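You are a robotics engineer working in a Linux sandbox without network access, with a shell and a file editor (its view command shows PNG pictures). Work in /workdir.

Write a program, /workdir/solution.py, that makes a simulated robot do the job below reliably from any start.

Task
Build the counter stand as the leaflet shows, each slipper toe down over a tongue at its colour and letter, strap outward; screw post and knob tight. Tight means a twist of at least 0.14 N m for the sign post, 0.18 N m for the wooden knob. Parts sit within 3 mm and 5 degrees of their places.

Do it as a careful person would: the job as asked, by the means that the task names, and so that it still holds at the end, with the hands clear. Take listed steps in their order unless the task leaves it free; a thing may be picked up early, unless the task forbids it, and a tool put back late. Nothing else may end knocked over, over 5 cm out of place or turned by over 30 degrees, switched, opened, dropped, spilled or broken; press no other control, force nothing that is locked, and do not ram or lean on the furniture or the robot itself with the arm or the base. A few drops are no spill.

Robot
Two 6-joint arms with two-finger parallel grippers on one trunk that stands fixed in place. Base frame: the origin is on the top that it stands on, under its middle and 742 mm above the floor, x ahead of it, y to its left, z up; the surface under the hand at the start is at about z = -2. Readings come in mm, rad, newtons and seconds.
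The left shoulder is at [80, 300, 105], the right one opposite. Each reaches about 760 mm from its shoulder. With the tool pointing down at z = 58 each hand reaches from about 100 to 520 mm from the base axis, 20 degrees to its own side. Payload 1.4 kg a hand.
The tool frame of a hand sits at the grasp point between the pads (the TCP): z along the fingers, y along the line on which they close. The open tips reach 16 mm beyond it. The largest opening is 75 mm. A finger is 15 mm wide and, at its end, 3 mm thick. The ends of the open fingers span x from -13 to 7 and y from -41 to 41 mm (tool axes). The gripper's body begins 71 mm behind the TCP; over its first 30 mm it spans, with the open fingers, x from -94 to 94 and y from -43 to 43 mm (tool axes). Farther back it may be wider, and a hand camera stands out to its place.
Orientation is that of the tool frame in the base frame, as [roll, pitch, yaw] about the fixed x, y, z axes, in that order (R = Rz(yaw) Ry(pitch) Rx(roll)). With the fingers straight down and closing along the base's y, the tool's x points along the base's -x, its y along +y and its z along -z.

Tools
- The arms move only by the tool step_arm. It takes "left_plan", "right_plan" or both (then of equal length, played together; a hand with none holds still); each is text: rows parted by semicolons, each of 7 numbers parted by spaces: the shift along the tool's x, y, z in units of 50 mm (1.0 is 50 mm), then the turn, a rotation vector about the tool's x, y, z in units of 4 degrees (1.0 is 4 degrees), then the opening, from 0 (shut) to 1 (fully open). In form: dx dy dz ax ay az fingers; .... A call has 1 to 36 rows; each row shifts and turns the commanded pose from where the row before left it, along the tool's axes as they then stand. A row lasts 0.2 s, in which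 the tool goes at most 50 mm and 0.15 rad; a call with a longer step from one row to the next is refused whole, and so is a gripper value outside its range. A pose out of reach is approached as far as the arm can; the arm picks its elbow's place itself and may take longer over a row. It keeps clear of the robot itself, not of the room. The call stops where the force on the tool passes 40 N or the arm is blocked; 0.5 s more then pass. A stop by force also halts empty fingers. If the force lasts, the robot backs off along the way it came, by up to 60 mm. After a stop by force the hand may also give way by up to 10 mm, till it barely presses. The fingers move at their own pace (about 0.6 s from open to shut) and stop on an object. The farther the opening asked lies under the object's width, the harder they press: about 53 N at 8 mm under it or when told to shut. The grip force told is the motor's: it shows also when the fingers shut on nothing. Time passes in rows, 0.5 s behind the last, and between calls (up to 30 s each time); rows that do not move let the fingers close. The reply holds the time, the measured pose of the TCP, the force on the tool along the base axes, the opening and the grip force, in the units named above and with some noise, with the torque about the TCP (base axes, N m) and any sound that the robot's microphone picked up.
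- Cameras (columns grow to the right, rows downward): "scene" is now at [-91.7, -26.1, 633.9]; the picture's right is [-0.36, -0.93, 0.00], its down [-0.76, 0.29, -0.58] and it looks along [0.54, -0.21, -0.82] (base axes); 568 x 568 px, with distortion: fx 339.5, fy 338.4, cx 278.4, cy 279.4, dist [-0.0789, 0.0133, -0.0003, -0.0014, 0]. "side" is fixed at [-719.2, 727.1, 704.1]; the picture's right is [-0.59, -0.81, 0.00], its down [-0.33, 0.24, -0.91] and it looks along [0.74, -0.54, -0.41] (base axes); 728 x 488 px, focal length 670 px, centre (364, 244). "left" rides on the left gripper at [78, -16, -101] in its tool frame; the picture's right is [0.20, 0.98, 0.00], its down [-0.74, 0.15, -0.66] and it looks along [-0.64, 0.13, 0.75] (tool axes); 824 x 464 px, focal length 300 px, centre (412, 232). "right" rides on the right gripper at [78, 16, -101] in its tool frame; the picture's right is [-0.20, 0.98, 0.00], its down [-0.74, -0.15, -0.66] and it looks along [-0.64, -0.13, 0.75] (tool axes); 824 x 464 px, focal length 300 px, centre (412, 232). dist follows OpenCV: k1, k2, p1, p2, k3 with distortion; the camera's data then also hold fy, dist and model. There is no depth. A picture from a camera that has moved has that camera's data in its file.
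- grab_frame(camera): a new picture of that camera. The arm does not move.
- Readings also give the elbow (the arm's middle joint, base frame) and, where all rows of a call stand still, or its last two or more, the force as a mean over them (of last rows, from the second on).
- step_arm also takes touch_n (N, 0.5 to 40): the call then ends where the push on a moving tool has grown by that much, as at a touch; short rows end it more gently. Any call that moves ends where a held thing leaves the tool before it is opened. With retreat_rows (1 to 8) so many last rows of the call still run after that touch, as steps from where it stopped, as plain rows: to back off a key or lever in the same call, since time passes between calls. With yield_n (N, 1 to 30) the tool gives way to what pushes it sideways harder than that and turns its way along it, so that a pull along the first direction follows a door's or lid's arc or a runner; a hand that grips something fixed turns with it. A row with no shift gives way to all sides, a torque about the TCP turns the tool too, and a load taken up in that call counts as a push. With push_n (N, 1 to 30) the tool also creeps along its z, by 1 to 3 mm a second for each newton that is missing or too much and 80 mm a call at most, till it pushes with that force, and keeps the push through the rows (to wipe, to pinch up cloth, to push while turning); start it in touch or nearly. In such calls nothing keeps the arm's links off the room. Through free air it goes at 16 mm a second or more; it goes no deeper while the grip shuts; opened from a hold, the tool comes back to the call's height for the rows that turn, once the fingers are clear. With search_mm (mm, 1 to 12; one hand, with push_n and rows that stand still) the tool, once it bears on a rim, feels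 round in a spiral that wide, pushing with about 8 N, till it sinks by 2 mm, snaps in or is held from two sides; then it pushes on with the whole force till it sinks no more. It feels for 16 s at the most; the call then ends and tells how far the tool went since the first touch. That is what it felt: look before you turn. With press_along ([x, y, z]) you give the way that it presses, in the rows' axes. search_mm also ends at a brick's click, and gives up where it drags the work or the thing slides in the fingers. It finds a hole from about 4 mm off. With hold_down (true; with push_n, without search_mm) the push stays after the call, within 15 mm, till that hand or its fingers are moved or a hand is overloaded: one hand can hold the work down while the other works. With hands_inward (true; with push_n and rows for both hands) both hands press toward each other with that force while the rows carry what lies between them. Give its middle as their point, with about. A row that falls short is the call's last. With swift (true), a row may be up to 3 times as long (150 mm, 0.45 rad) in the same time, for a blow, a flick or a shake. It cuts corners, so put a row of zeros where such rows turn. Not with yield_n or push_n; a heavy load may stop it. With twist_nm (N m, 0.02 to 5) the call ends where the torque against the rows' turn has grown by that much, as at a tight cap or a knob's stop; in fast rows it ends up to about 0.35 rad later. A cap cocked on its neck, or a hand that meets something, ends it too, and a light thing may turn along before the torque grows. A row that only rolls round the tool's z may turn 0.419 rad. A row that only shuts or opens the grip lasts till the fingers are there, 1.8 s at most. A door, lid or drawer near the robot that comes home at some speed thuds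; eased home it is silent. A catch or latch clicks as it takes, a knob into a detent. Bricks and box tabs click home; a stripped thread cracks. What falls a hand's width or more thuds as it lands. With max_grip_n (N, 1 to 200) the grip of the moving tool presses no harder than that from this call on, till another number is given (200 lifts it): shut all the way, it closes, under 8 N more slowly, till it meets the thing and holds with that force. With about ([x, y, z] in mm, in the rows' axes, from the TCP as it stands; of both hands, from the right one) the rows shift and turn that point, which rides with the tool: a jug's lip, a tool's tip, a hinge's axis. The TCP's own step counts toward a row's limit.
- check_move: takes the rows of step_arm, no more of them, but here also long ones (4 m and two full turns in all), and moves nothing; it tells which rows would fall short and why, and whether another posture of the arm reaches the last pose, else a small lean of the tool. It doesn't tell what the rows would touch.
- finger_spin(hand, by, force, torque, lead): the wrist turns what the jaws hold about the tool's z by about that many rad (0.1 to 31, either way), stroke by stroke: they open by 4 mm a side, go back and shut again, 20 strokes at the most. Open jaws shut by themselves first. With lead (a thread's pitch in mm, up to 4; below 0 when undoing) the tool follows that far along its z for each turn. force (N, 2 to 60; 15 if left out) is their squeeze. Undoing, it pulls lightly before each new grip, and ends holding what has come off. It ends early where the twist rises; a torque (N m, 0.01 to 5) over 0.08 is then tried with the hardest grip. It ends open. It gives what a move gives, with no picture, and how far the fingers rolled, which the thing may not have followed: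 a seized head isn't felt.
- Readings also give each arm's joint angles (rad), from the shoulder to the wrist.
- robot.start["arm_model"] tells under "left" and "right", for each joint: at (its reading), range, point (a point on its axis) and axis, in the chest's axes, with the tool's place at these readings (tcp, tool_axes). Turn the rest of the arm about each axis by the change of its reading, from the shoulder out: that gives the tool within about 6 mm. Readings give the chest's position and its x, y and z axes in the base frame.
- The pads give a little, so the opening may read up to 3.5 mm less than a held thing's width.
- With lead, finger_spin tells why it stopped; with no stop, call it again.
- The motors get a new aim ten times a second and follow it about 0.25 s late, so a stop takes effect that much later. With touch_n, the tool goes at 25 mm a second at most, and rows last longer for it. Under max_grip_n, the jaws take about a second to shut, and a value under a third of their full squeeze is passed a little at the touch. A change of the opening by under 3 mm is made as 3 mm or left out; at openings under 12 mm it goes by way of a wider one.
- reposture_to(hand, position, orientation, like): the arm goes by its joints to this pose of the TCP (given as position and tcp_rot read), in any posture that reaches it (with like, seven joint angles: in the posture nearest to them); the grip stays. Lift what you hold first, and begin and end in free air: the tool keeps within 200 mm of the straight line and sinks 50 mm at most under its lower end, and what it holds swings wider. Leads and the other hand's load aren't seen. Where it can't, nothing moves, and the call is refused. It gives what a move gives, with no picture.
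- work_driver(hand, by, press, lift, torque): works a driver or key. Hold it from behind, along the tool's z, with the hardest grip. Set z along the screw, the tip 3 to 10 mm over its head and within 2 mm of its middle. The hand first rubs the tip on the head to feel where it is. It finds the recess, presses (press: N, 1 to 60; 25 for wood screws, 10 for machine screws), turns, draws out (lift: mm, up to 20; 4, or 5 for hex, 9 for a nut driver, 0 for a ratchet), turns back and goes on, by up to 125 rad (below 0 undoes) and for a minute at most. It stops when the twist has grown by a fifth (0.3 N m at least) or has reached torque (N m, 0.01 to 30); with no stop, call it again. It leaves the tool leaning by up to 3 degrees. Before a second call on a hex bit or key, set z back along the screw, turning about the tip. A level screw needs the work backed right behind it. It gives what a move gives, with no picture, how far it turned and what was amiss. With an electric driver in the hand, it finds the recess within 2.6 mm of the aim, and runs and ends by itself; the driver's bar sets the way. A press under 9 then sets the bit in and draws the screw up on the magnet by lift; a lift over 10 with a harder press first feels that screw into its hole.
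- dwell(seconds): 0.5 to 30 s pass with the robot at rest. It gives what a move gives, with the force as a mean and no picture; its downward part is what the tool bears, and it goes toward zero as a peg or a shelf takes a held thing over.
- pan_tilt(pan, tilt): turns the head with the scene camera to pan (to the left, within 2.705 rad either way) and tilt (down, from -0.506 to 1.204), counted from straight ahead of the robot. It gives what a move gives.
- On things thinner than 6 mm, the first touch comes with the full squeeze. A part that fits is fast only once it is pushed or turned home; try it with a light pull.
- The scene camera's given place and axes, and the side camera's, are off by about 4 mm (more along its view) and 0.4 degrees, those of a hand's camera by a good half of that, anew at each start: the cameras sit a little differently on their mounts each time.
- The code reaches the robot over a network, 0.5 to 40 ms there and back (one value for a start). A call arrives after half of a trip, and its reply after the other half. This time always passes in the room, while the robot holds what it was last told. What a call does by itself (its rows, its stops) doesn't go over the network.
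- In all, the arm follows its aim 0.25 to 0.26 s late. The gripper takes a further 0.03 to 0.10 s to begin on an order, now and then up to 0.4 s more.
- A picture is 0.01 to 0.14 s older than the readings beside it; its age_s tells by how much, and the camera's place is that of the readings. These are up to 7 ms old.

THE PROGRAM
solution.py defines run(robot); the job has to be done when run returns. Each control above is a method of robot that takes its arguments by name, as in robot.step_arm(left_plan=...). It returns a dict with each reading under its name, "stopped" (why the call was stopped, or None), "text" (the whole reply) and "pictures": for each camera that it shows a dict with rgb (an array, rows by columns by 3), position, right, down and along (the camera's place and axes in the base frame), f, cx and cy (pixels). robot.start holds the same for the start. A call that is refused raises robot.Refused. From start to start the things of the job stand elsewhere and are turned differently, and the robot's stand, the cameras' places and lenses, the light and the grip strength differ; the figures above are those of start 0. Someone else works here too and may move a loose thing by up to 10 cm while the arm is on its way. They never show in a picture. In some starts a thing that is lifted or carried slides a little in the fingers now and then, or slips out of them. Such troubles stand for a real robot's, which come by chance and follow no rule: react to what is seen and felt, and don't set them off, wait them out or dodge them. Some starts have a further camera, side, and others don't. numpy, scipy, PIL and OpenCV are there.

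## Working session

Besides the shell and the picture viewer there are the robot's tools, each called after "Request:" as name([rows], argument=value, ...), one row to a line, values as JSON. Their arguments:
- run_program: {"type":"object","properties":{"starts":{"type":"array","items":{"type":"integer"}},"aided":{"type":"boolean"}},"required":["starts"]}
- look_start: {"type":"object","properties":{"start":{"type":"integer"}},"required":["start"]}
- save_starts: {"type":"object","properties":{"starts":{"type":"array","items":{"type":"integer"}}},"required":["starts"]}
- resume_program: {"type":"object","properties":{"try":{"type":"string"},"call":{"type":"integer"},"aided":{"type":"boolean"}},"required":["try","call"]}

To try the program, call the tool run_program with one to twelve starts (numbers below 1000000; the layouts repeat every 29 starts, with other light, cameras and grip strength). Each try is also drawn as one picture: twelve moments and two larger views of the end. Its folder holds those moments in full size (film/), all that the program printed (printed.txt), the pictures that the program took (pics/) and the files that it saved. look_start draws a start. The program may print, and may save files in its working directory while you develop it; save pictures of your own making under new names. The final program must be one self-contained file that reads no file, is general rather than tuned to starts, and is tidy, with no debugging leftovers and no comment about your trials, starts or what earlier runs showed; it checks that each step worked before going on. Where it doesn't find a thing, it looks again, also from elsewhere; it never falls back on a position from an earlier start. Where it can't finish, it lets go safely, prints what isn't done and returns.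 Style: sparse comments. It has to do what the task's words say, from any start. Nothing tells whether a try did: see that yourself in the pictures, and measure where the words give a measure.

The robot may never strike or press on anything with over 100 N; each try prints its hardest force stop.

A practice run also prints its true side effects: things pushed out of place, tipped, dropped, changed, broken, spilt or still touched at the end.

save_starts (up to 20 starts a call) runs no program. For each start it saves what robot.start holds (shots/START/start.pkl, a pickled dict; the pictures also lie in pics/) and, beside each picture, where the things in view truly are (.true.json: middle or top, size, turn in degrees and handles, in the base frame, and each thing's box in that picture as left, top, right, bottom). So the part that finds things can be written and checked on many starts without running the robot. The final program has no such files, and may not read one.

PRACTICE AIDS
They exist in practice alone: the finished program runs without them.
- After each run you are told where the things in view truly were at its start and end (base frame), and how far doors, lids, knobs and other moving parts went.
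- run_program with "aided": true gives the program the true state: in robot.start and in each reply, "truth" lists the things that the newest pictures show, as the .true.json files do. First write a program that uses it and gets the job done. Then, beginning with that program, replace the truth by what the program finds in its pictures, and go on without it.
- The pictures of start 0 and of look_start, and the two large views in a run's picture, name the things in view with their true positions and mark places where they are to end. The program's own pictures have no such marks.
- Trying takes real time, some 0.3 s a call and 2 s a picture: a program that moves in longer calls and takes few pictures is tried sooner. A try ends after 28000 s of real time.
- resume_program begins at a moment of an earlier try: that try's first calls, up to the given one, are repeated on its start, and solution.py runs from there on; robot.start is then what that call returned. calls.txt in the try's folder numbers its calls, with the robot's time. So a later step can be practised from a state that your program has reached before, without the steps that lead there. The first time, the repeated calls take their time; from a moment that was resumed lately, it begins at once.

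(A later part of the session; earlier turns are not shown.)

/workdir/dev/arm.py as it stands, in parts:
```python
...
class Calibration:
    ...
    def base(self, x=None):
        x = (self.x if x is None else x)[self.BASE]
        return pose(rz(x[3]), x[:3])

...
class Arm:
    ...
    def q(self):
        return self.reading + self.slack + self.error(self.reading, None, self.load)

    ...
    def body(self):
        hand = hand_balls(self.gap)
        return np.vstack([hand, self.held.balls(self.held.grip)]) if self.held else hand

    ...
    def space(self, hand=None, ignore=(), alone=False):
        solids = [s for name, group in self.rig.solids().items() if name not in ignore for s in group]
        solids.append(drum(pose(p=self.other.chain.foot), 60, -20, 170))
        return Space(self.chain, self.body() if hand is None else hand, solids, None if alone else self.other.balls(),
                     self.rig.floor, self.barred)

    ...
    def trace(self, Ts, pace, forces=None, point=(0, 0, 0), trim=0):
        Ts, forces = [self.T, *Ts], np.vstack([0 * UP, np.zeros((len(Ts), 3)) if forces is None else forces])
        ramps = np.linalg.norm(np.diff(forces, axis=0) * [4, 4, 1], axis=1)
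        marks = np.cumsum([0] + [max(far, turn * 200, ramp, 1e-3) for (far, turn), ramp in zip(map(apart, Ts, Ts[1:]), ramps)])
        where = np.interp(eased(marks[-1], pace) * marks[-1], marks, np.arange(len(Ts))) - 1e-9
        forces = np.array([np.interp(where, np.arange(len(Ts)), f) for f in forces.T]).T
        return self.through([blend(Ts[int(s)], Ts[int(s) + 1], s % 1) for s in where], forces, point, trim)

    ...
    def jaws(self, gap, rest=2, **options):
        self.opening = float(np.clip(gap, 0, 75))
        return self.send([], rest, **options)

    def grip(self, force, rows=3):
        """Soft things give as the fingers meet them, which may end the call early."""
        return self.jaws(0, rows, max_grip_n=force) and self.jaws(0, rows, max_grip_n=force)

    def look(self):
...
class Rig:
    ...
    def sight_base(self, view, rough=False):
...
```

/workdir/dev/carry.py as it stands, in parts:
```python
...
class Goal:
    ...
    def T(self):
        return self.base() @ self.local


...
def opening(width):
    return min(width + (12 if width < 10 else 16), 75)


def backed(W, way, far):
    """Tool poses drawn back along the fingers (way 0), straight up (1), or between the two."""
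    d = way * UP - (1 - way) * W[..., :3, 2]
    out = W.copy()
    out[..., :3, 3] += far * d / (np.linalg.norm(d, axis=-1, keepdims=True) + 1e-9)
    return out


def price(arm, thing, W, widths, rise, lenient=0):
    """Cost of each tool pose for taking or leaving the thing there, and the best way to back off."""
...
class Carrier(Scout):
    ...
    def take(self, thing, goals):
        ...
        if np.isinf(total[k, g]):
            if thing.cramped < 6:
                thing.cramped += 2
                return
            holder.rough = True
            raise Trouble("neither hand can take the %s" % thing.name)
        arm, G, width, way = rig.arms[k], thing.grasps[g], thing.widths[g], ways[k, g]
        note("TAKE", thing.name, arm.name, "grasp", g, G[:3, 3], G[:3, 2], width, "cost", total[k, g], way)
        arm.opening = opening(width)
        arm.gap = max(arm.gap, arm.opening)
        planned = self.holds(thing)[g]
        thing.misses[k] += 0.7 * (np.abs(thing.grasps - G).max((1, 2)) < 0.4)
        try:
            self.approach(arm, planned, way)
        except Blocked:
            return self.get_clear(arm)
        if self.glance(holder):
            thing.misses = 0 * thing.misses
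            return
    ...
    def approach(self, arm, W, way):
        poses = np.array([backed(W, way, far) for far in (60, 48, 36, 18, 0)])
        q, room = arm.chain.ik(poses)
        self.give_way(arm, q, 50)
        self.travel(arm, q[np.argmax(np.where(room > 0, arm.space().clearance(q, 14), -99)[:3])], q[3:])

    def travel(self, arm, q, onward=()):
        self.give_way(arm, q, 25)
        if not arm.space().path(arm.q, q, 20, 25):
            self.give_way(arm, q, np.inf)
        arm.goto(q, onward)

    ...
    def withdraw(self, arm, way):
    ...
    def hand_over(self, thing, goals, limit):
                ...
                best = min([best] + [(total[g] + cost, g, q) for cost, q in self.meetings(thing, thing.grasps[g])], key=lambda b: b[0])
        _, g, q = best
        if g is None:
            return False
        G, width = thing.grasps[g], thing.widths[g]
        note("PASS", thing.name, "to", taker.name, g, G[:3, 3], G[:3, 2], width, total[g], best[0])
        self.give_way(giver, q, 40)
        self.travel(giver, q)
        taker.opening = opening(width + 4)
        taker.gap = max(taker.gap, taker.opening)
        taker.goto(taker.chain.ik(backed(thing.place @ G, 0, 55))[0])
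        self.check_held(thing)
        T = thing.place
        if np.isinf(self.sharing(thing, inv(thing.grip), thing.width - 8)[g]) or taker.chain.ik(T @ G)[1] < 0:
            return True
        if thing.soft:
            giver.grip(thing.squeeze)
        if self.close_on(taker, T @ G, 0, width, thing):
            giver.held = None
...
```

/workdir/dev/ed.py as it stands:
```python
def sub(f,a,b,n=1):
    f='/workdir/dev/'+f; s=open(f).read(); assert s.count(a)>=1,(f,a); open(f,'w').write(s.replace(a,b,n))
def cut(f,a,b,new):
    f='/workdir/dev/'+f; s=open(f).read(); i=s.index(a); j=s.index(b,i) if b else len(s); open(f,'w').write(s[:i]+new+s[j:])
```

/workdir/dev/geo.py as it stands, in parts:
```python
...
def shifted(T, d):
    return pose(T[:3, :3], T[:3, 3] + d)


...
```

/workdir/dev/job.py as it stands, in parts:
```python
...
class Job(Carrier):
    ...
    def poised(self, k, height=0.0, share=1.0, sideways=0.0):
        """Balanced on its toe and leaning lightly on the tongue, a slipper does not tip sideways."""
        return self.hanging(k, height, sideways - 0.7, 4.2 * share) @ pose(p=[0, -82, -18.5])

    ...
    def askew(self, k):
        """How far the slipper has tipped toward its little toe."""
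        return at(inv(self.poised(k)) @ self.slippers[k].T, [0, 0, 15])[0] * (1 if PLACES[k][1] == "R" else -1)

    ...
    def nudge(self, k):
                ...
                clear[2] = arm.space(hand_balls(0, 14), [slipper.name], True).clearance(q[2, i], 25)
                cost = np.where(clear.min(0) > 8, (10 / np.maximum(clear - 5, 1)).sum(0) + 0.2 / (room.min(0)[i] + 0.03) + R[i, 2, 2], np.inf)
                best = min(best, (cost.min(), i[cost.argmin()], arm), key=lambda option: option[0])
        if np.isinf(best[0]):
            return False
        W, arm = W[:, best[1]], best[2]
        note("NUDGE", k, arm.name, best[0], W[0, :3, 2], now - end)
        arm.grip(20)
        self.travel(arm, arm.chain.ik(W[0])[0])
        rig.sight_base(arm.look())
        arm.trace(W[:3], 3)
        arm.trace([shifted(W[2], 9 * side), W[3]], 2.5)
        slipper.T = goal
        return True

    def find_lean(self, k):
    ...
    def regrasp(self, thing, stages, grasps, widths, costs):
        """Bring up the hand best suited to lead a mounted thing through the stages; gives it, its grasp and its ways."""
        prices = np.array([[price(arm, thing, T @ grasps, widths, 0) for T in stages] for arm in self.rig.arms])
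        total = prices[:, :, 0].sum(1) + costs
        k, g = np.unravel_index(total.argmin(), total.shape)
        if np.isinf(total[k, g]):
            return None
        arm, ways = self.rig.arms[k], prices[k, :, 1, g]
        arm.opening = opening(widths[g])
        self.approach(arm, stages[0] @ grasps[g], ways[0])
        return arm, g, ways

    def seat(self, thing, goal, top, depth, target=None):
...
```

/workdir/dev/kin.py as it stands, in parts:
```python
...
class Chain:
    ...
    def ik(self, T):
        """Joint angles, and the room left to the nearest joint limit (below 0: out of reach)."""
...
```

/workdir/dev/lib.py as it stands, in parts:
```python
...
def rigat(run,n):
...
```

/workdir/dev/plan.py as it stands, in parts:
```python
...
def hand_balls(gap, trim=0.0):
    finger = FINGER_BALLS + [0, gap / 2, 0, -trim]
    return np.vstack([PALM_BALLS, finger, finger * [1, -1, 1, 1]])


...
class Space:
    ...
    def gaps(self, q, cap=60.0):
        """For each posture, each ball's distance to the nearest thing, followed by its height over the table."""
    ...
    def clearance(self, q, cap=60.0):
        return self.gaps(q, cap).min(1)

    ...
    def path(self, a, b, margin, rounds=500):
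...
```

```bash
cd /workdir/dev; cat lib.py; cat mkcp.py
```

```text
import os,sys,pickle,glob,time
for _f in 'geo kin plan vis models parts see arm scout carry job'.split():
    _p=f'/workdir/dev/{_f}.py'
    if os.path.exists(_p): exec(compile(open(_p).read(),_p,'exec'))
from PIL import Image
np.set_printoptions(precision=2,suppress=True,linewidth=170)
def save(a,name='a'):
    Image.fromarray(np.clip(a,0,255).astype(np.uint8)).save(f'/workdir/v/{name}.jpg',quality=92)
def tile(ims,cols):
    h=max(i.shape[0] for i in ims);w=max(i.shape[1] for i in ims)
    M=np.zeros(((len(ims)+cols-1)//cols*h,cols*w,3),np.uint8)
    for k,i in enumerate(ims):
        if i.ndim==2: i=np.dstack([i]*3)
        M[k//cols*h:k//cols*h+i.shape[0],k%cols*w:k%cols*w+i.shape[1]]=np.clip(i,0,255)
    return M
def tget(tr,n): return [t for t in tr if n in t['name']]
def tpose(t): return pose(rz(t['yaw']*DEG),t['centre'])
def draw(v,fit=None,k=0,C=None,outline=None,T=None,S=1,img=None,col=(0,255,0)):
    im=cv2.resize(np.clip(v.rgb*np.where(v.hidden,.8,1)[...,None],0,255).astype(np.uint8),None,fx=S,fy=S,interpolation=cv2.INTER_CUBIC) if img is None else img
    C=v.T if C is None else C
    if T is None and fit is not None: T=fit.T
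    def dots(uv,c):
        for u in np.clip((uv+.5)*S-.5,-99,9999): cv2.circle(im,tuple(u.round().astype(int)),1 if S>1 else 0,c,-1)
    if outline:
        M=inv(C)@T
        for g in outline(inv(M)[:3,3]): dots(v.pixels(at(M,g[1])),col)
    if fit is not None: dots(fit.hits,(255,0,0))
    return im
def rdir(run): return sorted(glob.glob(f'/workdir/runs/{run}*'),key=len)[0]
def load(run,n=None):
    f=run if n is None else rdir(run)+f'/views/{n:04d}.pkl'
    d=pickle.load(open(f,'rb')); d['pic']['rgb']=cv2.imdecode(d['pic']['rgb'],1)
    v=View(d['pic'],d['cast']); v.T=d['T']; v.d=d; v.n=int(f[-8:-4])
    if d['cam']!='scene':
        a=d['arms'][d['cam']]
        for h in hand_hulls(1 if d['cam']=='right' else -1,a['gap']): v.hide(at(inv(a['mount']),h))
    return v
def tagged(run,tag):
    return [f for f in sorted(glob.glob(rdir(run)+'/views/*.pkl')) if tag in pickle.load(open(f,'rb'))['tag']]
def sends(run):
    f=open(rdir(run)+'/sends.pkl','rb'); S=[]
    while True:
        try: S.append(pickle.load(f))
        except EOFError: return S
def plot(series,w=400,h=260,title=''):
    im=np.full((h,w,3),255,np.uint8); X=np.concatenate([s[0] for s in series]);Y=np.concatenate([s[1] for s in series])
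    x0,x1,y0,y1=X.min(),X.max()+1e-9,Y.min(),Y.max()+1e-9
    f=lambda x,y:(int(30+(x-x0)/(x1-x0)*(w-40)),int(h-18-(y-y0)/(y1-y0)*(h-36)))
    if y0<0<y1: cv2.line(im,f(x0,0),f(x1,0),(180,180,180))
    for k,s in enumerate(series):
        for x,y in zip(*s[:2]): cv2.circle(im,f(x,y),2,[(255,0,0),(0,0,255),(0,160,0),(200,120,0),(160,0,160),(0,160,160)][k%6],-1)
    for t,p in ((title,(w//3,12)),('%.3g'%y1,(0,20)),('%.3g'%y0,(0,h-20)),('%.3g'%x0,(25,h-3)),('%.3g'%x1,(w-45,h-3))): cv2.putText(im,t,p,0,.38,(0,0,0))
    return im

_TH={}
def mk(k,s):
    if k not in _TH: _TH[k]=Rack([]) if k=='rack' else Tongue(k) if 'tongue' in k else Slipper(k,k.split()[0]) if ' ' in k else globals()[k.capitalize()]()
    t=_TH[k]
    if s.get('foot'): t.shape(t.model(t.colour,s['foot']))
    return t
def placed(v,k):
    s=v.d['things'][k]; return v.d['arms'][s['hand']]['T']@s['grip'] if s['hand'] else s['T']
def show(run,ns,names=(),cols=2,name='a',scale=1):
    ims=[]
    for n in ns:
        v=load(run,n); im=draw(v,outline=base_outline([]),T=v.d['base'])
        for k in names: im=draw(v,outline=mk(k,v.d['things'][k]).outline,T=placed(v,k),img=im)
        cv2.putText(im,'%d %s'%(n,v.d['cam']),(5,18),0,.6,(255,255,0),2); ims.append(cv2.resize(im,None,fx=scale,fy=scale,interpolation=cv2.INTER_AREA))
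    save(tile(ims,cols),name)
def zoom(run,ns,names,centre,half=70,S=4,cols=2,name='a',raw=False):
    ims=[]
    for n in ns:
        v=load(run,n); im=draw(v,S=S) if raw else draw(v,outline=base_outline([]),T=v.d['base'],S=S)
        for k in names: im=draw(v,outline=mk(k,v.d['things'][k]).outline,T=placed(v,k),img=im,S=S)
        c=np.clip(v.project(centre(v)).round().astype(int),half,[v.w-half,v.h-half])
        im=im[(c[1]-half)*S:(c[1]+half)*S,(c[0]-half)*S:(c[0]+half)*S].copy()
        cv2.putText(im,'%d %s'%(n,v.d['cam']),(5,18),0,.6,(255,255,0),2); ims.append(im)
    save(tile(ims,cols),name)
def cpload(run,n): return pickle.load(open(rdir(run)+f'/cp{n}.pkl','rb'))
def rigat(run,n):
    d=cpload(run,n); st=pickle.load(open('/workdir/shots/0/start.pkl','rb'))
    class R: start=st; Refused=KeyError
    rig=Rig(R); vars(rig.cal).update(d['cal']); vars(rig).update(d['rig'])
    for a,s in zip(rig.arms,d['arms']): vars(a.drive).update(s.pop('drive')); vars(a).update(s); a.set_limits(); a.chain.stance=a.stance()
    for k,s in d['things'].items():
        kind,hand=s.pop('kind'),s.pop('hand'); t=rig.things[k]; seats=s.pop('seats'); s.pop('misses',0); vars(t).update(s)
        if kind=='Slipper': t.wear(t.foot)
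        if kind=='Rack': t.fill({rig.things[n]:T for n,T in seats.items()})
        if hand: t.hand=rig.arms[hand=='right']; t.hand.held=t
    job=Job(rig); job.tongues,job.slippers=({k:rig.things[n] for k,n in d.items()} for d in getattr(rig,'jobstate',({},{})))
    return rig,job

def rigview(run,n,_c={}):
    if run not in _c: _c[run]=rigat(run,max(int(os.path.basename(f)[2:-4]) for f in glob.glob(rdir(run)+'/cp*.pkl')))
    rig,job=_c[run]; v=load(run,n); d=v.d
    class A: pass
    arms={}
    for a in rig.arms:
        x=arms[a.name]=A(); s=d['arms'][a.name]; x.name=a.name; x.T=s['T']; x.b=arm_balls(a.chain,s['q'],hand_balls(s['gap']))
    for k,s in d['things'].items():
        t=rig.things[k]; t.T,t.grip,t.hand,t.lost=s['T'],s['grip'],arms.get(s['hand']),False
    if d['cam']!='scene': v.arm=arms[d['cam']]; v.balls=arms['left' if d['cam']=='right' else 'right'].b
    return rig,job,v
# python3 mkcp.py RUN N  -> cp.py
import sys,pickle,glob,zlib,base64,cv2
r=min(glob.glob(f'/workdir/runs/{sys.argv[1]}*'),key=len); n=int(sys.argv[2])
d=pickle.load(open(f'{r}/cp{n}.pkl','rb')); d['n']=n; d['pics']={}
for f in sorted(glob.glob(r+'/views/*.pkl')):
    v=pickle.load(open(f,'rb'))
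    if v['cam'] not in d['pics']: d['pics'][v['cam']]=dict(v['pic'],rgb=cv2.imdecode(v['pic']['rgb'],1).shape)
    if {'left','right'}<=set(d['pics']): break
open('/workdir/dev/cp.py','w').write('_CP = %r\n'%base64.b64encode(zlib.compress(pickle.dumps(d))))
```

```bash
cd /workdir/dev; cat > q.py <<'EOF'
from lib import *
rig,job=rigat('043_start107',1131)
print(rig.cal.base()[:3,3],[ (a.name,a.q,len(a.barred)) for a in rig.arms])
print([round(job.askew(k),1) for k in range(6)])
k=3
sl=job.slippers[k]
heel=(sl.grasps[:,1,3]<-10)&(sl.costs<1); grasps,widths=sl.grasps[heel],sl.widths[heel]
stages=[sl.T,job.poised(k,4),job.poised(k,-2)]
prices=np.array([[price(a,sl,T@grasps,widths,0) for T in stages] for a in rig.arms])
total=prices[:,:,0].sum(1)+2.0*(widths<30)
print(np.isfinite(total).sum(1),total.min(1))
kk,g=np.unravel_index(total.argmin(),total.shape); arm=rig.arms[kk]; way=prices[kk,0,1,g]
W=stages[0]@grasps[g]; print(arm.name,W,way,widths[g])
poses=np.array([backed(W,way,f) for f in (60,48,36,18,0)]); q,room=arm.chain.ik(poses)
print(q,room,arm.space().clearance(q),arm.space(alone=True).clearance(q), arm.gap)
print(arm.space().clearance(arm.q))
for m,r in ((24,100),(14,200),(7,400)):
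    t=time.time(); print(m,bool(arm.space().path(arm.q,q[0],m,r)),bool(arm.space(alone=True).path(arm.q,q[0],m,r)),time.time()-t)
print(arm.barred)
EOF
python3 q.py; sed -n 1126,1135p ../runs/043_start107/calls.txt | cut -c1-250; sed -n '/def give_way/,/^    def [a-f,h-z]/p' scout.py
```

```text
[ 287.36 -214.06   24.77] [('left', array([ 1.23, -0.5 ,  1.5 ,  1.2 , -0.01,  0.01]), 0), ('right', array([-0.22, -0.48,  2.1 ,  0.92,  0.67, -1.64]), 0)]
[np.float64(4.0), np.float64(0.6), np.float64(-2.6), np.float64(10.2), np.float64(-8.3), np.float64(14.6)]
[0 2] [ inf 6.62]
right [[  -0.61    0.31    0.73  193.88]
 [   0.3     0.94   -0.15 -195.1 ]
 [  -0.74    0.12   -0.66  120.24]
 [   0.      0.      0.      1.  ]] 1.0 57.0
[[ 1.26 -0.6   2.11  1.51 -0.84  1.58]
 [ 1.26 -0.61  2.16  1.47 -0.84  1.58]
 [ 1.26 -0.62  2.22  1.43 -0.84  1.58]
 [ 1.27 -0.63  2.3   1.37 -0.84  1.59]
 [ 1.27 -0.64  2.37  1.3  -0.84  1.59]] [-0.02  0.02  0.06  0.13  0.19] [-12.53 -13.3  -12.99 -15.01 -13.28] [-12.53 -13.3  -12.99 -15.01 -13.28] 0.0
[10.85]
24 False False 0.5397055149078369
14 True True 0.5302290916442871
7 True True 0.7337305545806885
[]
1126 2062.2 s step_arm
1127 2064.5 s step_arm
1128 2064.6 s grab_frame
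1129 2064.6 s grab_frame
1130 2064.9 s check_move
1131 2070.7 s step_arm
1132 2073.2 s check_move
1133 2079.5 s step_arm
1134 2079.5 s grab_frame
1135 2080.0 s check_move
    def give_way(self, arm, postures, gap):
        if not arm.other.held and ball_gaps(*arm.balls(postures), *arm.other.balls()).min() < gap:
            arm.other.park(postures)

    def loose(self):
```

```bash
cd /workdir/dev; cat > e.py <<'EOF'
from ed import *
sub('arm.py','''    def grip(self, force, rows=3):''','''    def prepare(self, gap):
        """Have the fingers go to this gap during the next move, which is planned for the wider of the two gaps."""
        self.opening, self.gap = gap, max(self.gap, gap)

    def grip(self, force, rows=3):''')
sub('carry.py','''        arm.opening = opening(width)
        arm.gap = max(arm.gap, arm.opening)
''','''        arm.prepare(opening(width))
''')
sub('carry.py','''        taker.opening = opening(width + 4)
        taker.gap = max(taker.gap, taker.opening)
''','''        taker.prepare(opening(width + 4))
''')
sub('job.py','''        arm.opening = opening(widths[g])
        self.approach(arm, stages[0] @ grasps[g], ways[0])
        return arm, g, ways
''','''        arm.jaws(opening(widths[g])) if arm.space(hand_balls(75)).clearance(arm.q)[0] > 5 else arm.prepare(opening(widths[g]))
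        with suppress(Blocked):
            self.approach(arm, stages[0] @ grasps[g], ways[0])
            return arm, g, ways
''')
EOF
echo skip; grep -n "opening" scout.py job.py carry.py | grep -v "def opening"; cat scout.py | sed -n 1,266p
```

```text
skip
job.py:252:        arm.opening = opening(widths[g])
job.py:362:        arm.opening, arm.turned = gap, entry
job.py:434:                arm.jaws(opening(20))
carry.py:70:            hands = [np.vstack([hand_balls(opening(w)), PALM_BALLS - [0, 0, 40, 0]]) for w in thing.widths]
carry.py:72:        first = hand_balls(opening(width))
carry.py:139:        arm.opening = opening(width)
carry.py:140:        arm.gap = max(arm.gap, arm.opening)
carry.py:188:                    arm.jaws(max(arm.opening, arm.gap + 10))
carry.py:192:        start, wide = arm.T, arm.opening
carry.py:387:        taker.opening = opening(width + 4)
carry.py:388:        taker.gap = max(taker.gap, taker.opening)
carry.py:402:            giver.jaws(opening(thing.width))
# Finding the things: roughly with the head's camera, then closely with a hand's.

class Scout:
    def __init__(self, rig):
        self.rig = rig

    def scene(self, pan, tilt=0.85):
        rig = self.rig
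        rig.call("pan_tilt", pan=float(pan), tilt=float(tilt))
        pic = rig.robot.grab_frame(camera="scene")["pictures"]["scene"]
        view = View(pic)
        view.T = rig.head @ view.told
        view.arm, view.balls = None, tuple(map(np.concatenate, zip(*(arm.balls() for arm in rig.arms))))
        rig.record(view, pic, None)  # DEV
        return view

    def level(self, thing, p):
        rig, rack = self.rig, self.rig.things["rack"]
        on_rack = not rack.seats and rack.T is not None and (np.abs(at(inv(rack.T), p)[:2]) < [25, 115]).all()
        return rig.floor + BASE_H * (np.hypot(*at(inv(rig.cal.base()), p)[:2]) < BASE_R) + 22 * (on_rack and thing is not rack)

    def evidence(self, view, thing):
        """For each pixel, how much it speaks for or against the thing; other things and the robot tell nothing."""
        rig, known = self.rig, view.hidden.astype(np.uint8)
        others = [t for t in rig.things.values() if t.T is not None and not t.lost and t is not thing]
        hulls = [at(t.place, P) for t in others if t not in thing.seats for _, P in t.pieces[:3]]
        hulls += [at(rig.cal.base(), patch(k, 94, 118, 24, 5)[0]) for k in range(6) if thing.colour in (PLACES[k][0], "wood")]
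        for C in (at(inv(view.T), P) for P in hulls):
            view.hide(C, 2, known)
        C, radii = at(inv(view.T), view.balls[0]), view.balls[1]
        for uv, c, r in zip(view.pixels(C), C, radii):
            if c[2] > 60 and np.abs(uv).max() < 2000:
                cv2.circle(known, uv.astype(int).tolist(), int(view.f[0] * r / c[2]), 1, -1)
        spots = view.on_level(np.mgrid[0:view.w:8, 0:view.h:8].T, rig.floor + 20)
        near = np.min([np.linalg.norm(spots - arm.chain.foot, axis=1) for arm in rig.arms], 0) < 800 + 1.6 * thing.points[:, 2].max()
        near = 1 if thing.hand else cv2.resize(near.reshape(-(-view.h // 8), -1).astype(np.float32), (view.w, view.h))
        return np.where(known, 0, 2 * view.map(thing.colour) * near - 1).astype(np.float32)

    def seek(self, thing, view, around=None):
        """The best fit of the thing anywhere in the picture, or within around of its last place; None if it isn't there."""
        evidence, tried, fits = self.evidence(view, thing), [], []
        if around:
            uv = view.project(at(thing.T, thing.middle) + corners([-1] * 3, [1] * 3) * (around + np.ptp(thing.points, axis=0).max() / 2))
            (u0, v0), (u1, v1) = np.clip([uv.min(0), uv.max(0)], 0, 9999).astype(int)
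            window, evidence = evidence[v0:v1, u0:u1], np.minimum(evidence, 0)
            evidence[v0:v1, u0:u1] = window
        taken = [at(t.T, t.middle) for t in self.loose() if t.colour == thing.colour and t.rough and not t.lost and t is not thing]
        spread = [8, 8, 6, 10, 10, 8] if thing.fallen else [6, 6, 1, 0.1, 0.1, 8]
        for _, T in guesses(view, thing, evidence, thing.rests if thing.fallen else thing.rests[:1], lambda p: self.level(thing, p)):
            middle = at(T, thing.middle)
            if around and np.linalg.norm(middle - at(thing.T, thing.middle)) > around or any(np.linalg.norm(middle - p) < 55 for p in taken):
                continue
            if around and thing.seats and apart(T, thing.T)[1] > np.pi / 2:
                continue
            if len(tried) < (12 if thing.fallen else 4) and all(far > 20 or turn > 0.6 for far, turn in (apart(T, S) for S in tried)):
                tried.append(T)
                fit = self.rig.fit(thing, view, T, variance(spread, thing.level_axes(T)), 8 if view.arm else 3)
                fit.value = agreement(view, thing, fit.T, evidence)[0] * fit.share
                fits.append(fit)
        note("  seek", thing.name, *("%.2f/%.2f" % (f.value, f.share) for f in fits))
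        return max((fit for fit in fits if fit.share > 0.55 and fit.value > 0.18), key=lambda fit: fit.value, default=None)

    def put(self, thing, T):
        thing.T, thing.lost = T, False
        for tongue, seat in thing.seats.items():
            tongue.T, tongue.lost = T @ seat, False
        if isinstance(thing, Post) and not thing.fallen:
            self.rig.fixed["block"] = [drum(T, 36, -14, 0)]

    def locate(self, thing, views, around=None):
        fits = [(fit, view) for view in views for fit in [self.seek(thing, view, around)] if fit]
        if fits:
            fit, view = max(fits, key=lambda f: f[0].value)
            self.put(thing, fit.T)
            thing.rough = not view.arm or fit.value < 0.4 or np.linalg.norm(at(fit.T, thing.middle) - view.T[:3, 3]) > 430
            if not thing.rough:
                self.study(thing, view)
        return bool(fits)

    def study(self, thing, view):
        """What only shows from close by: a slipper's foot, the lean of each tongue, the top of a fallen sign."""
        rig = self.rig
        if isinstance(thing, Slipper) and not thing.fallen:
            fits = {}
            for foot in "RL":
                thing.wear(foot)
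                fits[foot] = rig.fit(thing, view, thing.T, variance([3, 3, 1.5, 0.3, 0.3, 3]))
            thing.rightness += fits["R"].sharp - fits["L"].sharp
            thing.wear("R" if thing.rightness > 0 else "L")
            thing.T = rig.fit(thing, view, thing.T, variance([3, 3, 0.5, 0.1, 0.1, 3])).T
            note("foot", thing.name, fits["R"].sharp, fits["L"].sharp, thing.T[:3, 3], view.T[:3, 3] - thing.T[:3, 3])
        for tongue, seat in thing.seats.items():
            upright = thing.T @ pose(p=[0, 40 * np.floor(seat[1, 3] / 40) + 20, 5])
            fits = [rig.fit(tongue, view, upright @ pose(rx(lean * DEG), [0, 0.15 * lean, 0]), variance([0.5, 1.2, 0.3, 0.7, 0.2, 0.3]), 4)
                    for lean in (-3, 0, 3)]
            tongue.T = max(fits, key=lambda fit: fit.met).T
            note("lean", tongue.name, *(fit.share for fit in fits), untwist(inv(upright) @ tongue.T) * [1, 1, 1, 57, 57, 57])
        if thing.seats:
            thing.fill({tongue: inv(thing.T) @ tongue.T for tongue in thing.seats})
        if isinstance(thing, Sign) and thing.fallen:
            eye = at(inv(thing.T), view.T[:3, 3])
            P = np.mgrid[-38:39:2, 0:1, 28:40:2].reshape(3, -1).T + [0, 10 * np.sign(eye[1]), 0]
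            poses = [thing.T, thing.T @ pose(ry(np.pi), 50 * UP)]
            pink = [sample(view.hsv[..., 1], view.project(at(T, P))[None]).mean() for T in poses]
            thing.T, thing.rough = poses[np.argmin(pink)], abs(unit(eye)[1]) < 0.35 or np.ptp(pink) < 0.02
            note("sign text", *pink)

    def views_of(self, thing, count=4, near=210, facing=None):
        """Pictures of the thing from a free hand, each from another side."""
        rig, used, steep = self.rig, [], 0.92 if isinstance(thing, Slipper) and not thing.mounted else 0.7
        points, middle = at(thing.T, corners(thing.points.min(0), thing.points.max(0))), at(thing.T, thing.middle)
        inner, names = at(thing.T, thing.points[::len(thing.points) // 24 + 1]), [t.name for t in (thing, *thing.seats)]
        for _ in range(count):
            options = []
            for arm in (arm for arm in rig.arms if not arm.held):
                q, C = (a[:400] for a in arm.viewpoints(points, near, 400, 22, 85, count=20000))
                clear = arm.space(alone=not arm.other.held).clearance(q, 32) > 31 if len(q) else []
                q, eyes = q[clear], C[clear, :3, 3]
                far = np.linalg.norm(middle - eyes, axis=1)
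                rays = (middle - eyes) / far[:, None]
                cost = far / 150 + np.abs(rays[:, 2] + steep) * 3 + travel(q, arm.q) / 1500
                cost += [4 * (1 - rig.visible(eye, inner, arm.other.balls(), names, thing.colour).mean()) for eye in eyes]
                cost += sum(3 * np.maximum(rays @ ray, 0) ** 4 for ray in used) + (0 if facing is None else 4 * np.abs(rays @ facing))
                options.append((cost.min(initial=99), arm, q, cost))
            for _, arm, q, cost in sorted(options, key=lambda o: o[0]):
                if len(q):
                    self.give_way(arm, q[cost.argmin()], 45)
                if arm.take_best(q, cost, 30):
                    view = arm.look()
                    rig.sight_base(view)
                    view.T = arm.camera()
                    used.append(unit(middle - view.T[:3, 3]))
                    yield view
                    break

    def give_way(self, arm, postures, gap):
        if not arm.other.held and ball_gaps(*arm.balls(postures), *arm.other.balls()).min() < gap:
            arm.other.park(postures)

    def loose(self):
        rack = self.rig.things["rack"]
        return [t for t in self.rig.things.values() if not (t.mounted or t.hand or t in rack.seats or isinstance(t, Leaflet))]

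    def inspect(self, thing, around=130):
        for view in self.views_of(thing, 3, facing=thing.T[:3, 1] if thing.seats else None):
            for other in self.loose():
                if other.rough and other is not thing and isinstance(other, (Sign, Post, Knob)) and not other.lost:
                    if view.arm.frames(at(other.T, other.points)):
                        self.locate(other, [view], 40)
            leaflet = self.rig.things["leaflet"]
            if leaflet.rough and np.linalg.norm(leaflet.T[:3, 3] - view.T[:3, 3]) < 450:
                fit = self.rig.fit(leaflet, view, leaflet.T, variance([6, 6, 0.5, 0.1, 0.3, 1.5]), 10)
                note("leaflet", fit.met, fit.share, fit.x)
                if fit.met > 80 and fit.share > 0.5:
                    leaflet.T, leaflet.rough = fit.T, False
            if self.locate(thing, [view], around) and not thing.rough:
                if thing.fallen:
                    self.measure(thing, [4, 4, 4, 6, 6, 6], pose(p=thing.middle), [view])
                return True
        thing.rough = thing.lost
        return False

    def measure(self, thing, spread, pivot=np.eye(4), views=(), count=1):
        """Settle the pose of a thing at rest by pictures from several sides."""
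        self.rig.loosen(thing, spread, pivot)
        seen = sum(self.rig.sight(thing, view).ok for view in views)
        for view in self.views_of(thing, count + 2, 170):
            seen += self.rig.sight(thing, view).ok
            if seen >= count + len(views):
                break
        return seen > 0

    def overview(self):
        """Pictures of the whole table, with the free arms swung out of the way."""
        arms = [arm for arm in self.rig.arms if not arm.held]
        for arm in arms:
            arm.park()
            arm.follow([arm.q, np.array([-2.4 * arm.chain.side, 0.45, 0.75, 1.45, 0, 0])])
        views = [self.scene(pan) for pan in (0.8, 0, -0.8)]
        for arm in arms:
            arm.follow([arm.q, arm.parked()])
        return views

    def glance(self, thing):
        """See with the head's camera whether something has been moved, and if so look at it closely."""
        view = self.scene(np.clip(heading(thing.T[:3, 3] + self.rig.cal.base()[:3, 3]), -0.8, 0.8))
        moved = []
        for other in self.loose():
            fit = not other.lost and not other.fallen and self.seek(other, view, 140)
            if fit and fit.value > 0.3:
                middle = at(fit.T, other.middle)
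                if min(np.linalg.norm(middle - p) for p in [at(other.T, other.middle), *other.glimpses]) > 30:
                    stay = self.seek(other, view, 22)
                    if stay and stay.value > 0.75 * fit.value:
                        continue
                    note("MOVED", other.name, fit.T[:3, 3] - other.T[:3, 3])
                    other.glimpses.append(middle)
                    self.put(other, fit.T)
                    other.rough = True
                    moved.append(other)
        for other in moved:
            self.make_sure(other)
        return bool(moved)

    def find(self, thing):
        """Look where it was last known, then over the whole table with the head, then all over it with the hands."""
        last, thing.lost = thing.T, True
        thing.fallen = self.rig.table is not None and not isinstance(thing, Rack)
        if last is not None and (self.inspect(thing, 250) or self.locate(thing, self.overview()) and self.inspect(thing)):
            return
        spots = np.array([[x, y, self.rig.floor] for x in (100, 400) for y in (-540, -320, -100, 100, 320, 540)])
        first = [0, 700 * np.sign(self.rig.cal.base()[1, 3]), 0] if last is None else last[:3, 3]
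        for spot in sorted(spots, key=lambda p: np.linalg.norm(p - first)):
            thing.T, thing.lost = pose(p=spot) @ thing.rests[-1], True
            if self.locate(thing, list(self.views_of(thing, 1, 360))) and self.inspect(thing):
                return
        thing.T, thing.lost = last, True
        raise Trouble("the %s is nowhere to be seen" % thing.name)

    def survey(self):
        rig = self.rig
        for arm in rig.arms:
            arm.fold()
        views = self.overview()
        if not self.find_stand(views) and not self.find_stand([self.scene(pan, 0.7) for pan in (0.3, -0.3)]):
            raise Trouble("the base is nowhere to be seen")
        for thing in self.loose():
            thing.lost = not self.locate(thing, views)
        ends = np.vstack([at(T, corners(-half, half)) for group in rig.solids().values() for T, half, _ in group])
        rig.fixed["bounds"] = [box(pose(p=[ends[:, 0].max() + 150, 0, 400]), [100, 1200, 600])]
        for s in (1, -1):
            edge = max((s * ends[:, 1]).max(), 350)
            rig.fixed["bounds"] += [box(pose(p=[400, s * (edge + far), 0]), [800, 300, high]) for far, high in ((470, 120), (700, 900))]
        for arm in rig.arms[::-1]:
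            arm.other.park()
            for gap in (75, 0):
                arm.jaws(gap)
                arm.fit_mount()
            before = rig.cal.base()
            rig.calibrate(arm, 6)
            change = rig.cal.base() @ inv(before)
            rig.head = change @ rig.head
            for thing in self.loose() + [rig.things["leaflet"]]:
                if thing.T is not None:
                    self.put(thing, change @ thing.T)
        for thing in self.loose():
            self.make_sure(thing)
        feet = [at(t.T, t.points) for t in self.loose()] + [at(rig.cal.base(), ring(BASE_R, 0, 12)[0]), corners([20, -345, 0], [100, 345, 0])]
        rig.table = ConvexHull(np.vstack(feet)[:, :2]).equations

    def make_sure(self, thing):
        if thing.lost or thing.rough and not self.inspect(thing):
            self.find(thing)

    def find_stand(self, views):
        rig, plane, turns = self.rig, pose(p=[400, 0, BASE_H - 3]), np.arange(0, 360, 6) * DEG
        _, T, view = max(((*seek_base(view, plane, 400, turns, 4), view) for view in views), key=lambda f: f[0])
        fit = Fit(base_outline([]), view, T, variance([6, 6, 2, 0.3, 0.3, 4]), 3)
        if fit.share < 0.5:
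            return False
        rig.cal.set_base(fit.T, [8, 8, 4, 0.03])
        value, T = max((seek_leaflet(view, rig.floor, rig.rng) for view in views), key=lambda f: f[0])
        note("stand", fit.share, "leaflet", value, T[:3, 3], heading(T[:3, 0]))
        if value > 0.18:
            rig.things["leaflet"].T, rig.things["leaflet"].rough = T, True
        return True
```

```bash
cd /workdir/dev; cat > e.py <<'EOF'
from ed import *
sub('arm.py','''        hand = hand_balls(self.gap)
        return''','''        hand = hand_balls(max(self.gap, self.opening))
        return''')
sub('carry.py','''        arm.gap = max(arm.gap, arm.opening)
''','')
sub('carry.py','''        taker.gap = max(taker.gap, taker.opening)
''','')
sub('job.py','''        self.approach(arm, stages[0] @ grasps[g], ways[0])
        return arm, g, ways
''','''        with suppress(Blocked):
            self.approach(arm, stages[0] @ grasps[g], ways[0])
            return arm, g, ways
''')
sub('job.py','''        self.travel(arm, arm.chain.ik(W[0])[0])
        rig.sight_base(arm.look())
        arm.trace(W[:3], 3)
        arm.trace([shifted(W[2], 9 * side), W[3]], 2.5)
        slipper.T = goal
        return True
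''','''        with suppress(Blocked):
            self.travel(arm, arm.chain.ik(W[0])[0])
            rig.sight_base(arm.look())
            arm.trace(W[:3], 3)
            arm.trace([shifted(W[2], 9 * side), W[3]], 2.5)
            slipper.T = goal
            self.withdraw(arm, 0)
            return True
''')
EOF
python3 e.py; cat f7.py; cat fin3.py; python3 fin3.py '043*'
```

```text
from f2 import *
class Found(Exception): pass
def stop(*a, **k): raise Found()
tot = []
for s in [*range(12), 41, *range(13, 29)]:
    rig, job, nt, val = setup(s); th = rig.things; th['rack'].fill({}); out = []
    for a in rig.arms: a.grip = stop
    for k in range(6):
        th['tongue %d' % (k + 1)].T = job.stand(k, SLOT_R, -22, 90); job.slippers[k].T = job.poised(k, -2, 1.6); job.slippers[k].mounted = True
    th['post'].T, th['sign'].T, th['knob'].T = job.stand(), job.stand(z=190), job.stand(z=240)
    for k in range(6):
        o = job.slippers[k]
        for lean in (9, -8):
            o.T = job.poised(k, -3, 1.3, lean)
            try: job.nudge(k); out.append('-')
            except Found: out.append('y')
        o.T = job.poised(k, -2, 1.6); out.append(' ')
    if '-' in out: print(s, rig.cal.base()[:2, 3].round(), ''.join(out))
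    tot += out
print({c: tot.count(c) for c in 'y-'})
import sys,re,glob
for d in sorted(glob.glob('/workdir/runs/'+sys.argv[1])):
    A=open(d+'/log.txt').read(); L=A.split(' END')[-1]; out=[]
    for k in range(6):
        a=re.search(r'slipper %d \[(\S+) (\S+)'%k,L); b=re.search(r'tongue %d \[(\S+) (\S+).*tilt (\d+)'%k,L); s=1 if k%2 else -1
        out.append(('%3.0f'%(float(a[2])*s)+('u' if float(a[1])<91 else ' ') if a else '  ? ')+('%4.1f t%s'%(float(b[2])*s,b[3]) if b else '   ?   '))
    F=A.split('setting the slippers straight',1)[-1]
    print(d[23:].ljust(4),' |'.join(out),' retakes',F.count('RETAKE'),'nudges',F.count('NUDGE'))
100   -4 -0.3 t3 |  2 -0.4 t3 |  4  1.0 t3 |  0  0.3 t3 | -2 -0.2 t3 | -6 -0.5 t3  retakes 2 nudges 0
101    6 -0.2 t3 | -2 -0.7 t3 | -3 -1.5 t3 | -2  0.5 t3 | -6 -0.8 t3 |  0 -0.4 t3  retakes 0 nudges 3
102   -1 -0.5 t3 |  1  0.2 t3 | -4 -1.3 t3 | -0  2.5 t4 | 11  2.3 t5 |  1  0.9 t3  retakes 1 nudges 1
106   -4  0.3 t3 | -2 -1.4 t3 | -2  0.8 t3 |  1 -0.3 t3 |  3  1.0 t3 | -1 -1.7 t3  retakes 1 nudges 1
107    6  0.7 t3 | -0  0.1 t3 | -2  0.7 t3 |  9  1.5 t4 | -7  0.7 t3 | 12  2.7 t5  retakes 1 nudges 5
109   -8 -1.2 t3 |  3  0.9 t3 |  9  1.7 t4 | -3 -0.8 t3 | -3 -0.9 t3 | -5 -1.1 t3  retakes 1 nudges 1
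112    0  0.9 t3 | -2 -0.6 t3 |  4 -0.0 t3 |  4 -1.0 t3 | -1  0.1 t3 | -3 -0.8 t3  retakes 0 nudges 0
90     0 -0.5 t3 | -1 -0.1 t3 | -2  0.0 t3 |  6 -0.5 t3 |  7  0.6 t3 |  7 -0.0 t3  retakes 1 nudges 8
94    -8  0.3 t3 | -4 -0.3 t3 | -0 -0.4 t3 | -0 -0.3 t2 | -3 -0.5 t3 | -1 -0.2 t3  retakes 3 nudges 4
98    -9 -0.0 t3 |  7  0.8 t3 |  7  0.8 t3 | -1 -1.0 t3 |  0  0.1 t3 | -2 -0.8 t3  retakes 3 nudges 8
```

```bash
cd /workdir/dev; cat jog.py; python3 jog.py '043*' | cut -c1-200 | head -90
```

```text
import sys,re,glob,collections
for d in sorted(glob.glob('/workdir/runs/'+sys.argv[1])):
    last={}; tot=collections.OrderedDict(); step='post'; ev=None
    for l in open(d+'/log.txt'):
        w=l.split()
        if len(w)<2: continue
        if w[1]=='CHECKPOINT' and len(w)>4: step=w[4]
        if w[1]=='REST' and 'true' in w and len(w)>w.index('true')+1: last[int(w[2])]=float(w[w.index('true')+1])
        if w[1] in ('seat','swung','thread','stroke','sign','SCREW'): ev=w[1]+('T' if w[1]=='stroke' and w[4]!='None' else w[2] if w[1]=='sign' else '')
        if w[1]=='JOG':
            for k,v in enumerate(w[2:8]):
                if v!='.' and abs(int(v)-last.setdefault(k,int(v)))>1.6:
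                    tot[step[0]+':'+ev]=tot.get(step[0]+':'+ev,0)+abs(int(v)-last[k]); last[k]=int(v)
    print(d[23:],' '.join('%s=%.0f'%x for x in tot.items()))
100 p:stroke=2 s:signoff=2 k:stroke=20 k:strokeT=5
101 p:seat=2 k:stroke=22
102 p:seat=5 p:stroke=8 k:stroke=6 k:strokeT=9
106 p:seat=2 p:stroke=11 k:stroke=7 k:strokeT=8
107 p:seat=35 p:stroke=5 p:strokeT=2 k:seat=12 k:stroke=11
109 p:seat=34 s:signoff=2 k:stroke=10 k:strokeT=2
112 p:seat=12 k:stroke=8
90 p:swung=2 p:stroke=4 p:strokeT=6 s:signdown=2 k:seat=2 k:swung=2 k:stroke=24
94 p:stroke=19 s:seat=2 k:seat=2 k:swung=10 k:stroke=2 k:strokeT=2
98 p:seat=49 p:swung=2 p:SCREW=2 p:stroke=6 k:stroke=9
```

```bash
cd /workdir; ls runs/043_start112 | grep -v "^cp" | head -20; ls runs | tail -22
```

```text
calls.txt
film
film.png
log.txt
pics
printed.txt
sends.pkl
solution.py
views
039_start58
039_start62
039_start65
039_start71
039_start72
039_start77
039_start80
039_start85
040_start0
040_start1
041_start85
042_start80
043_start100
043_start101
043_start102
043_start106
043_start107
043_start109
043_start112
043_start90
043_start94
043_start98
```

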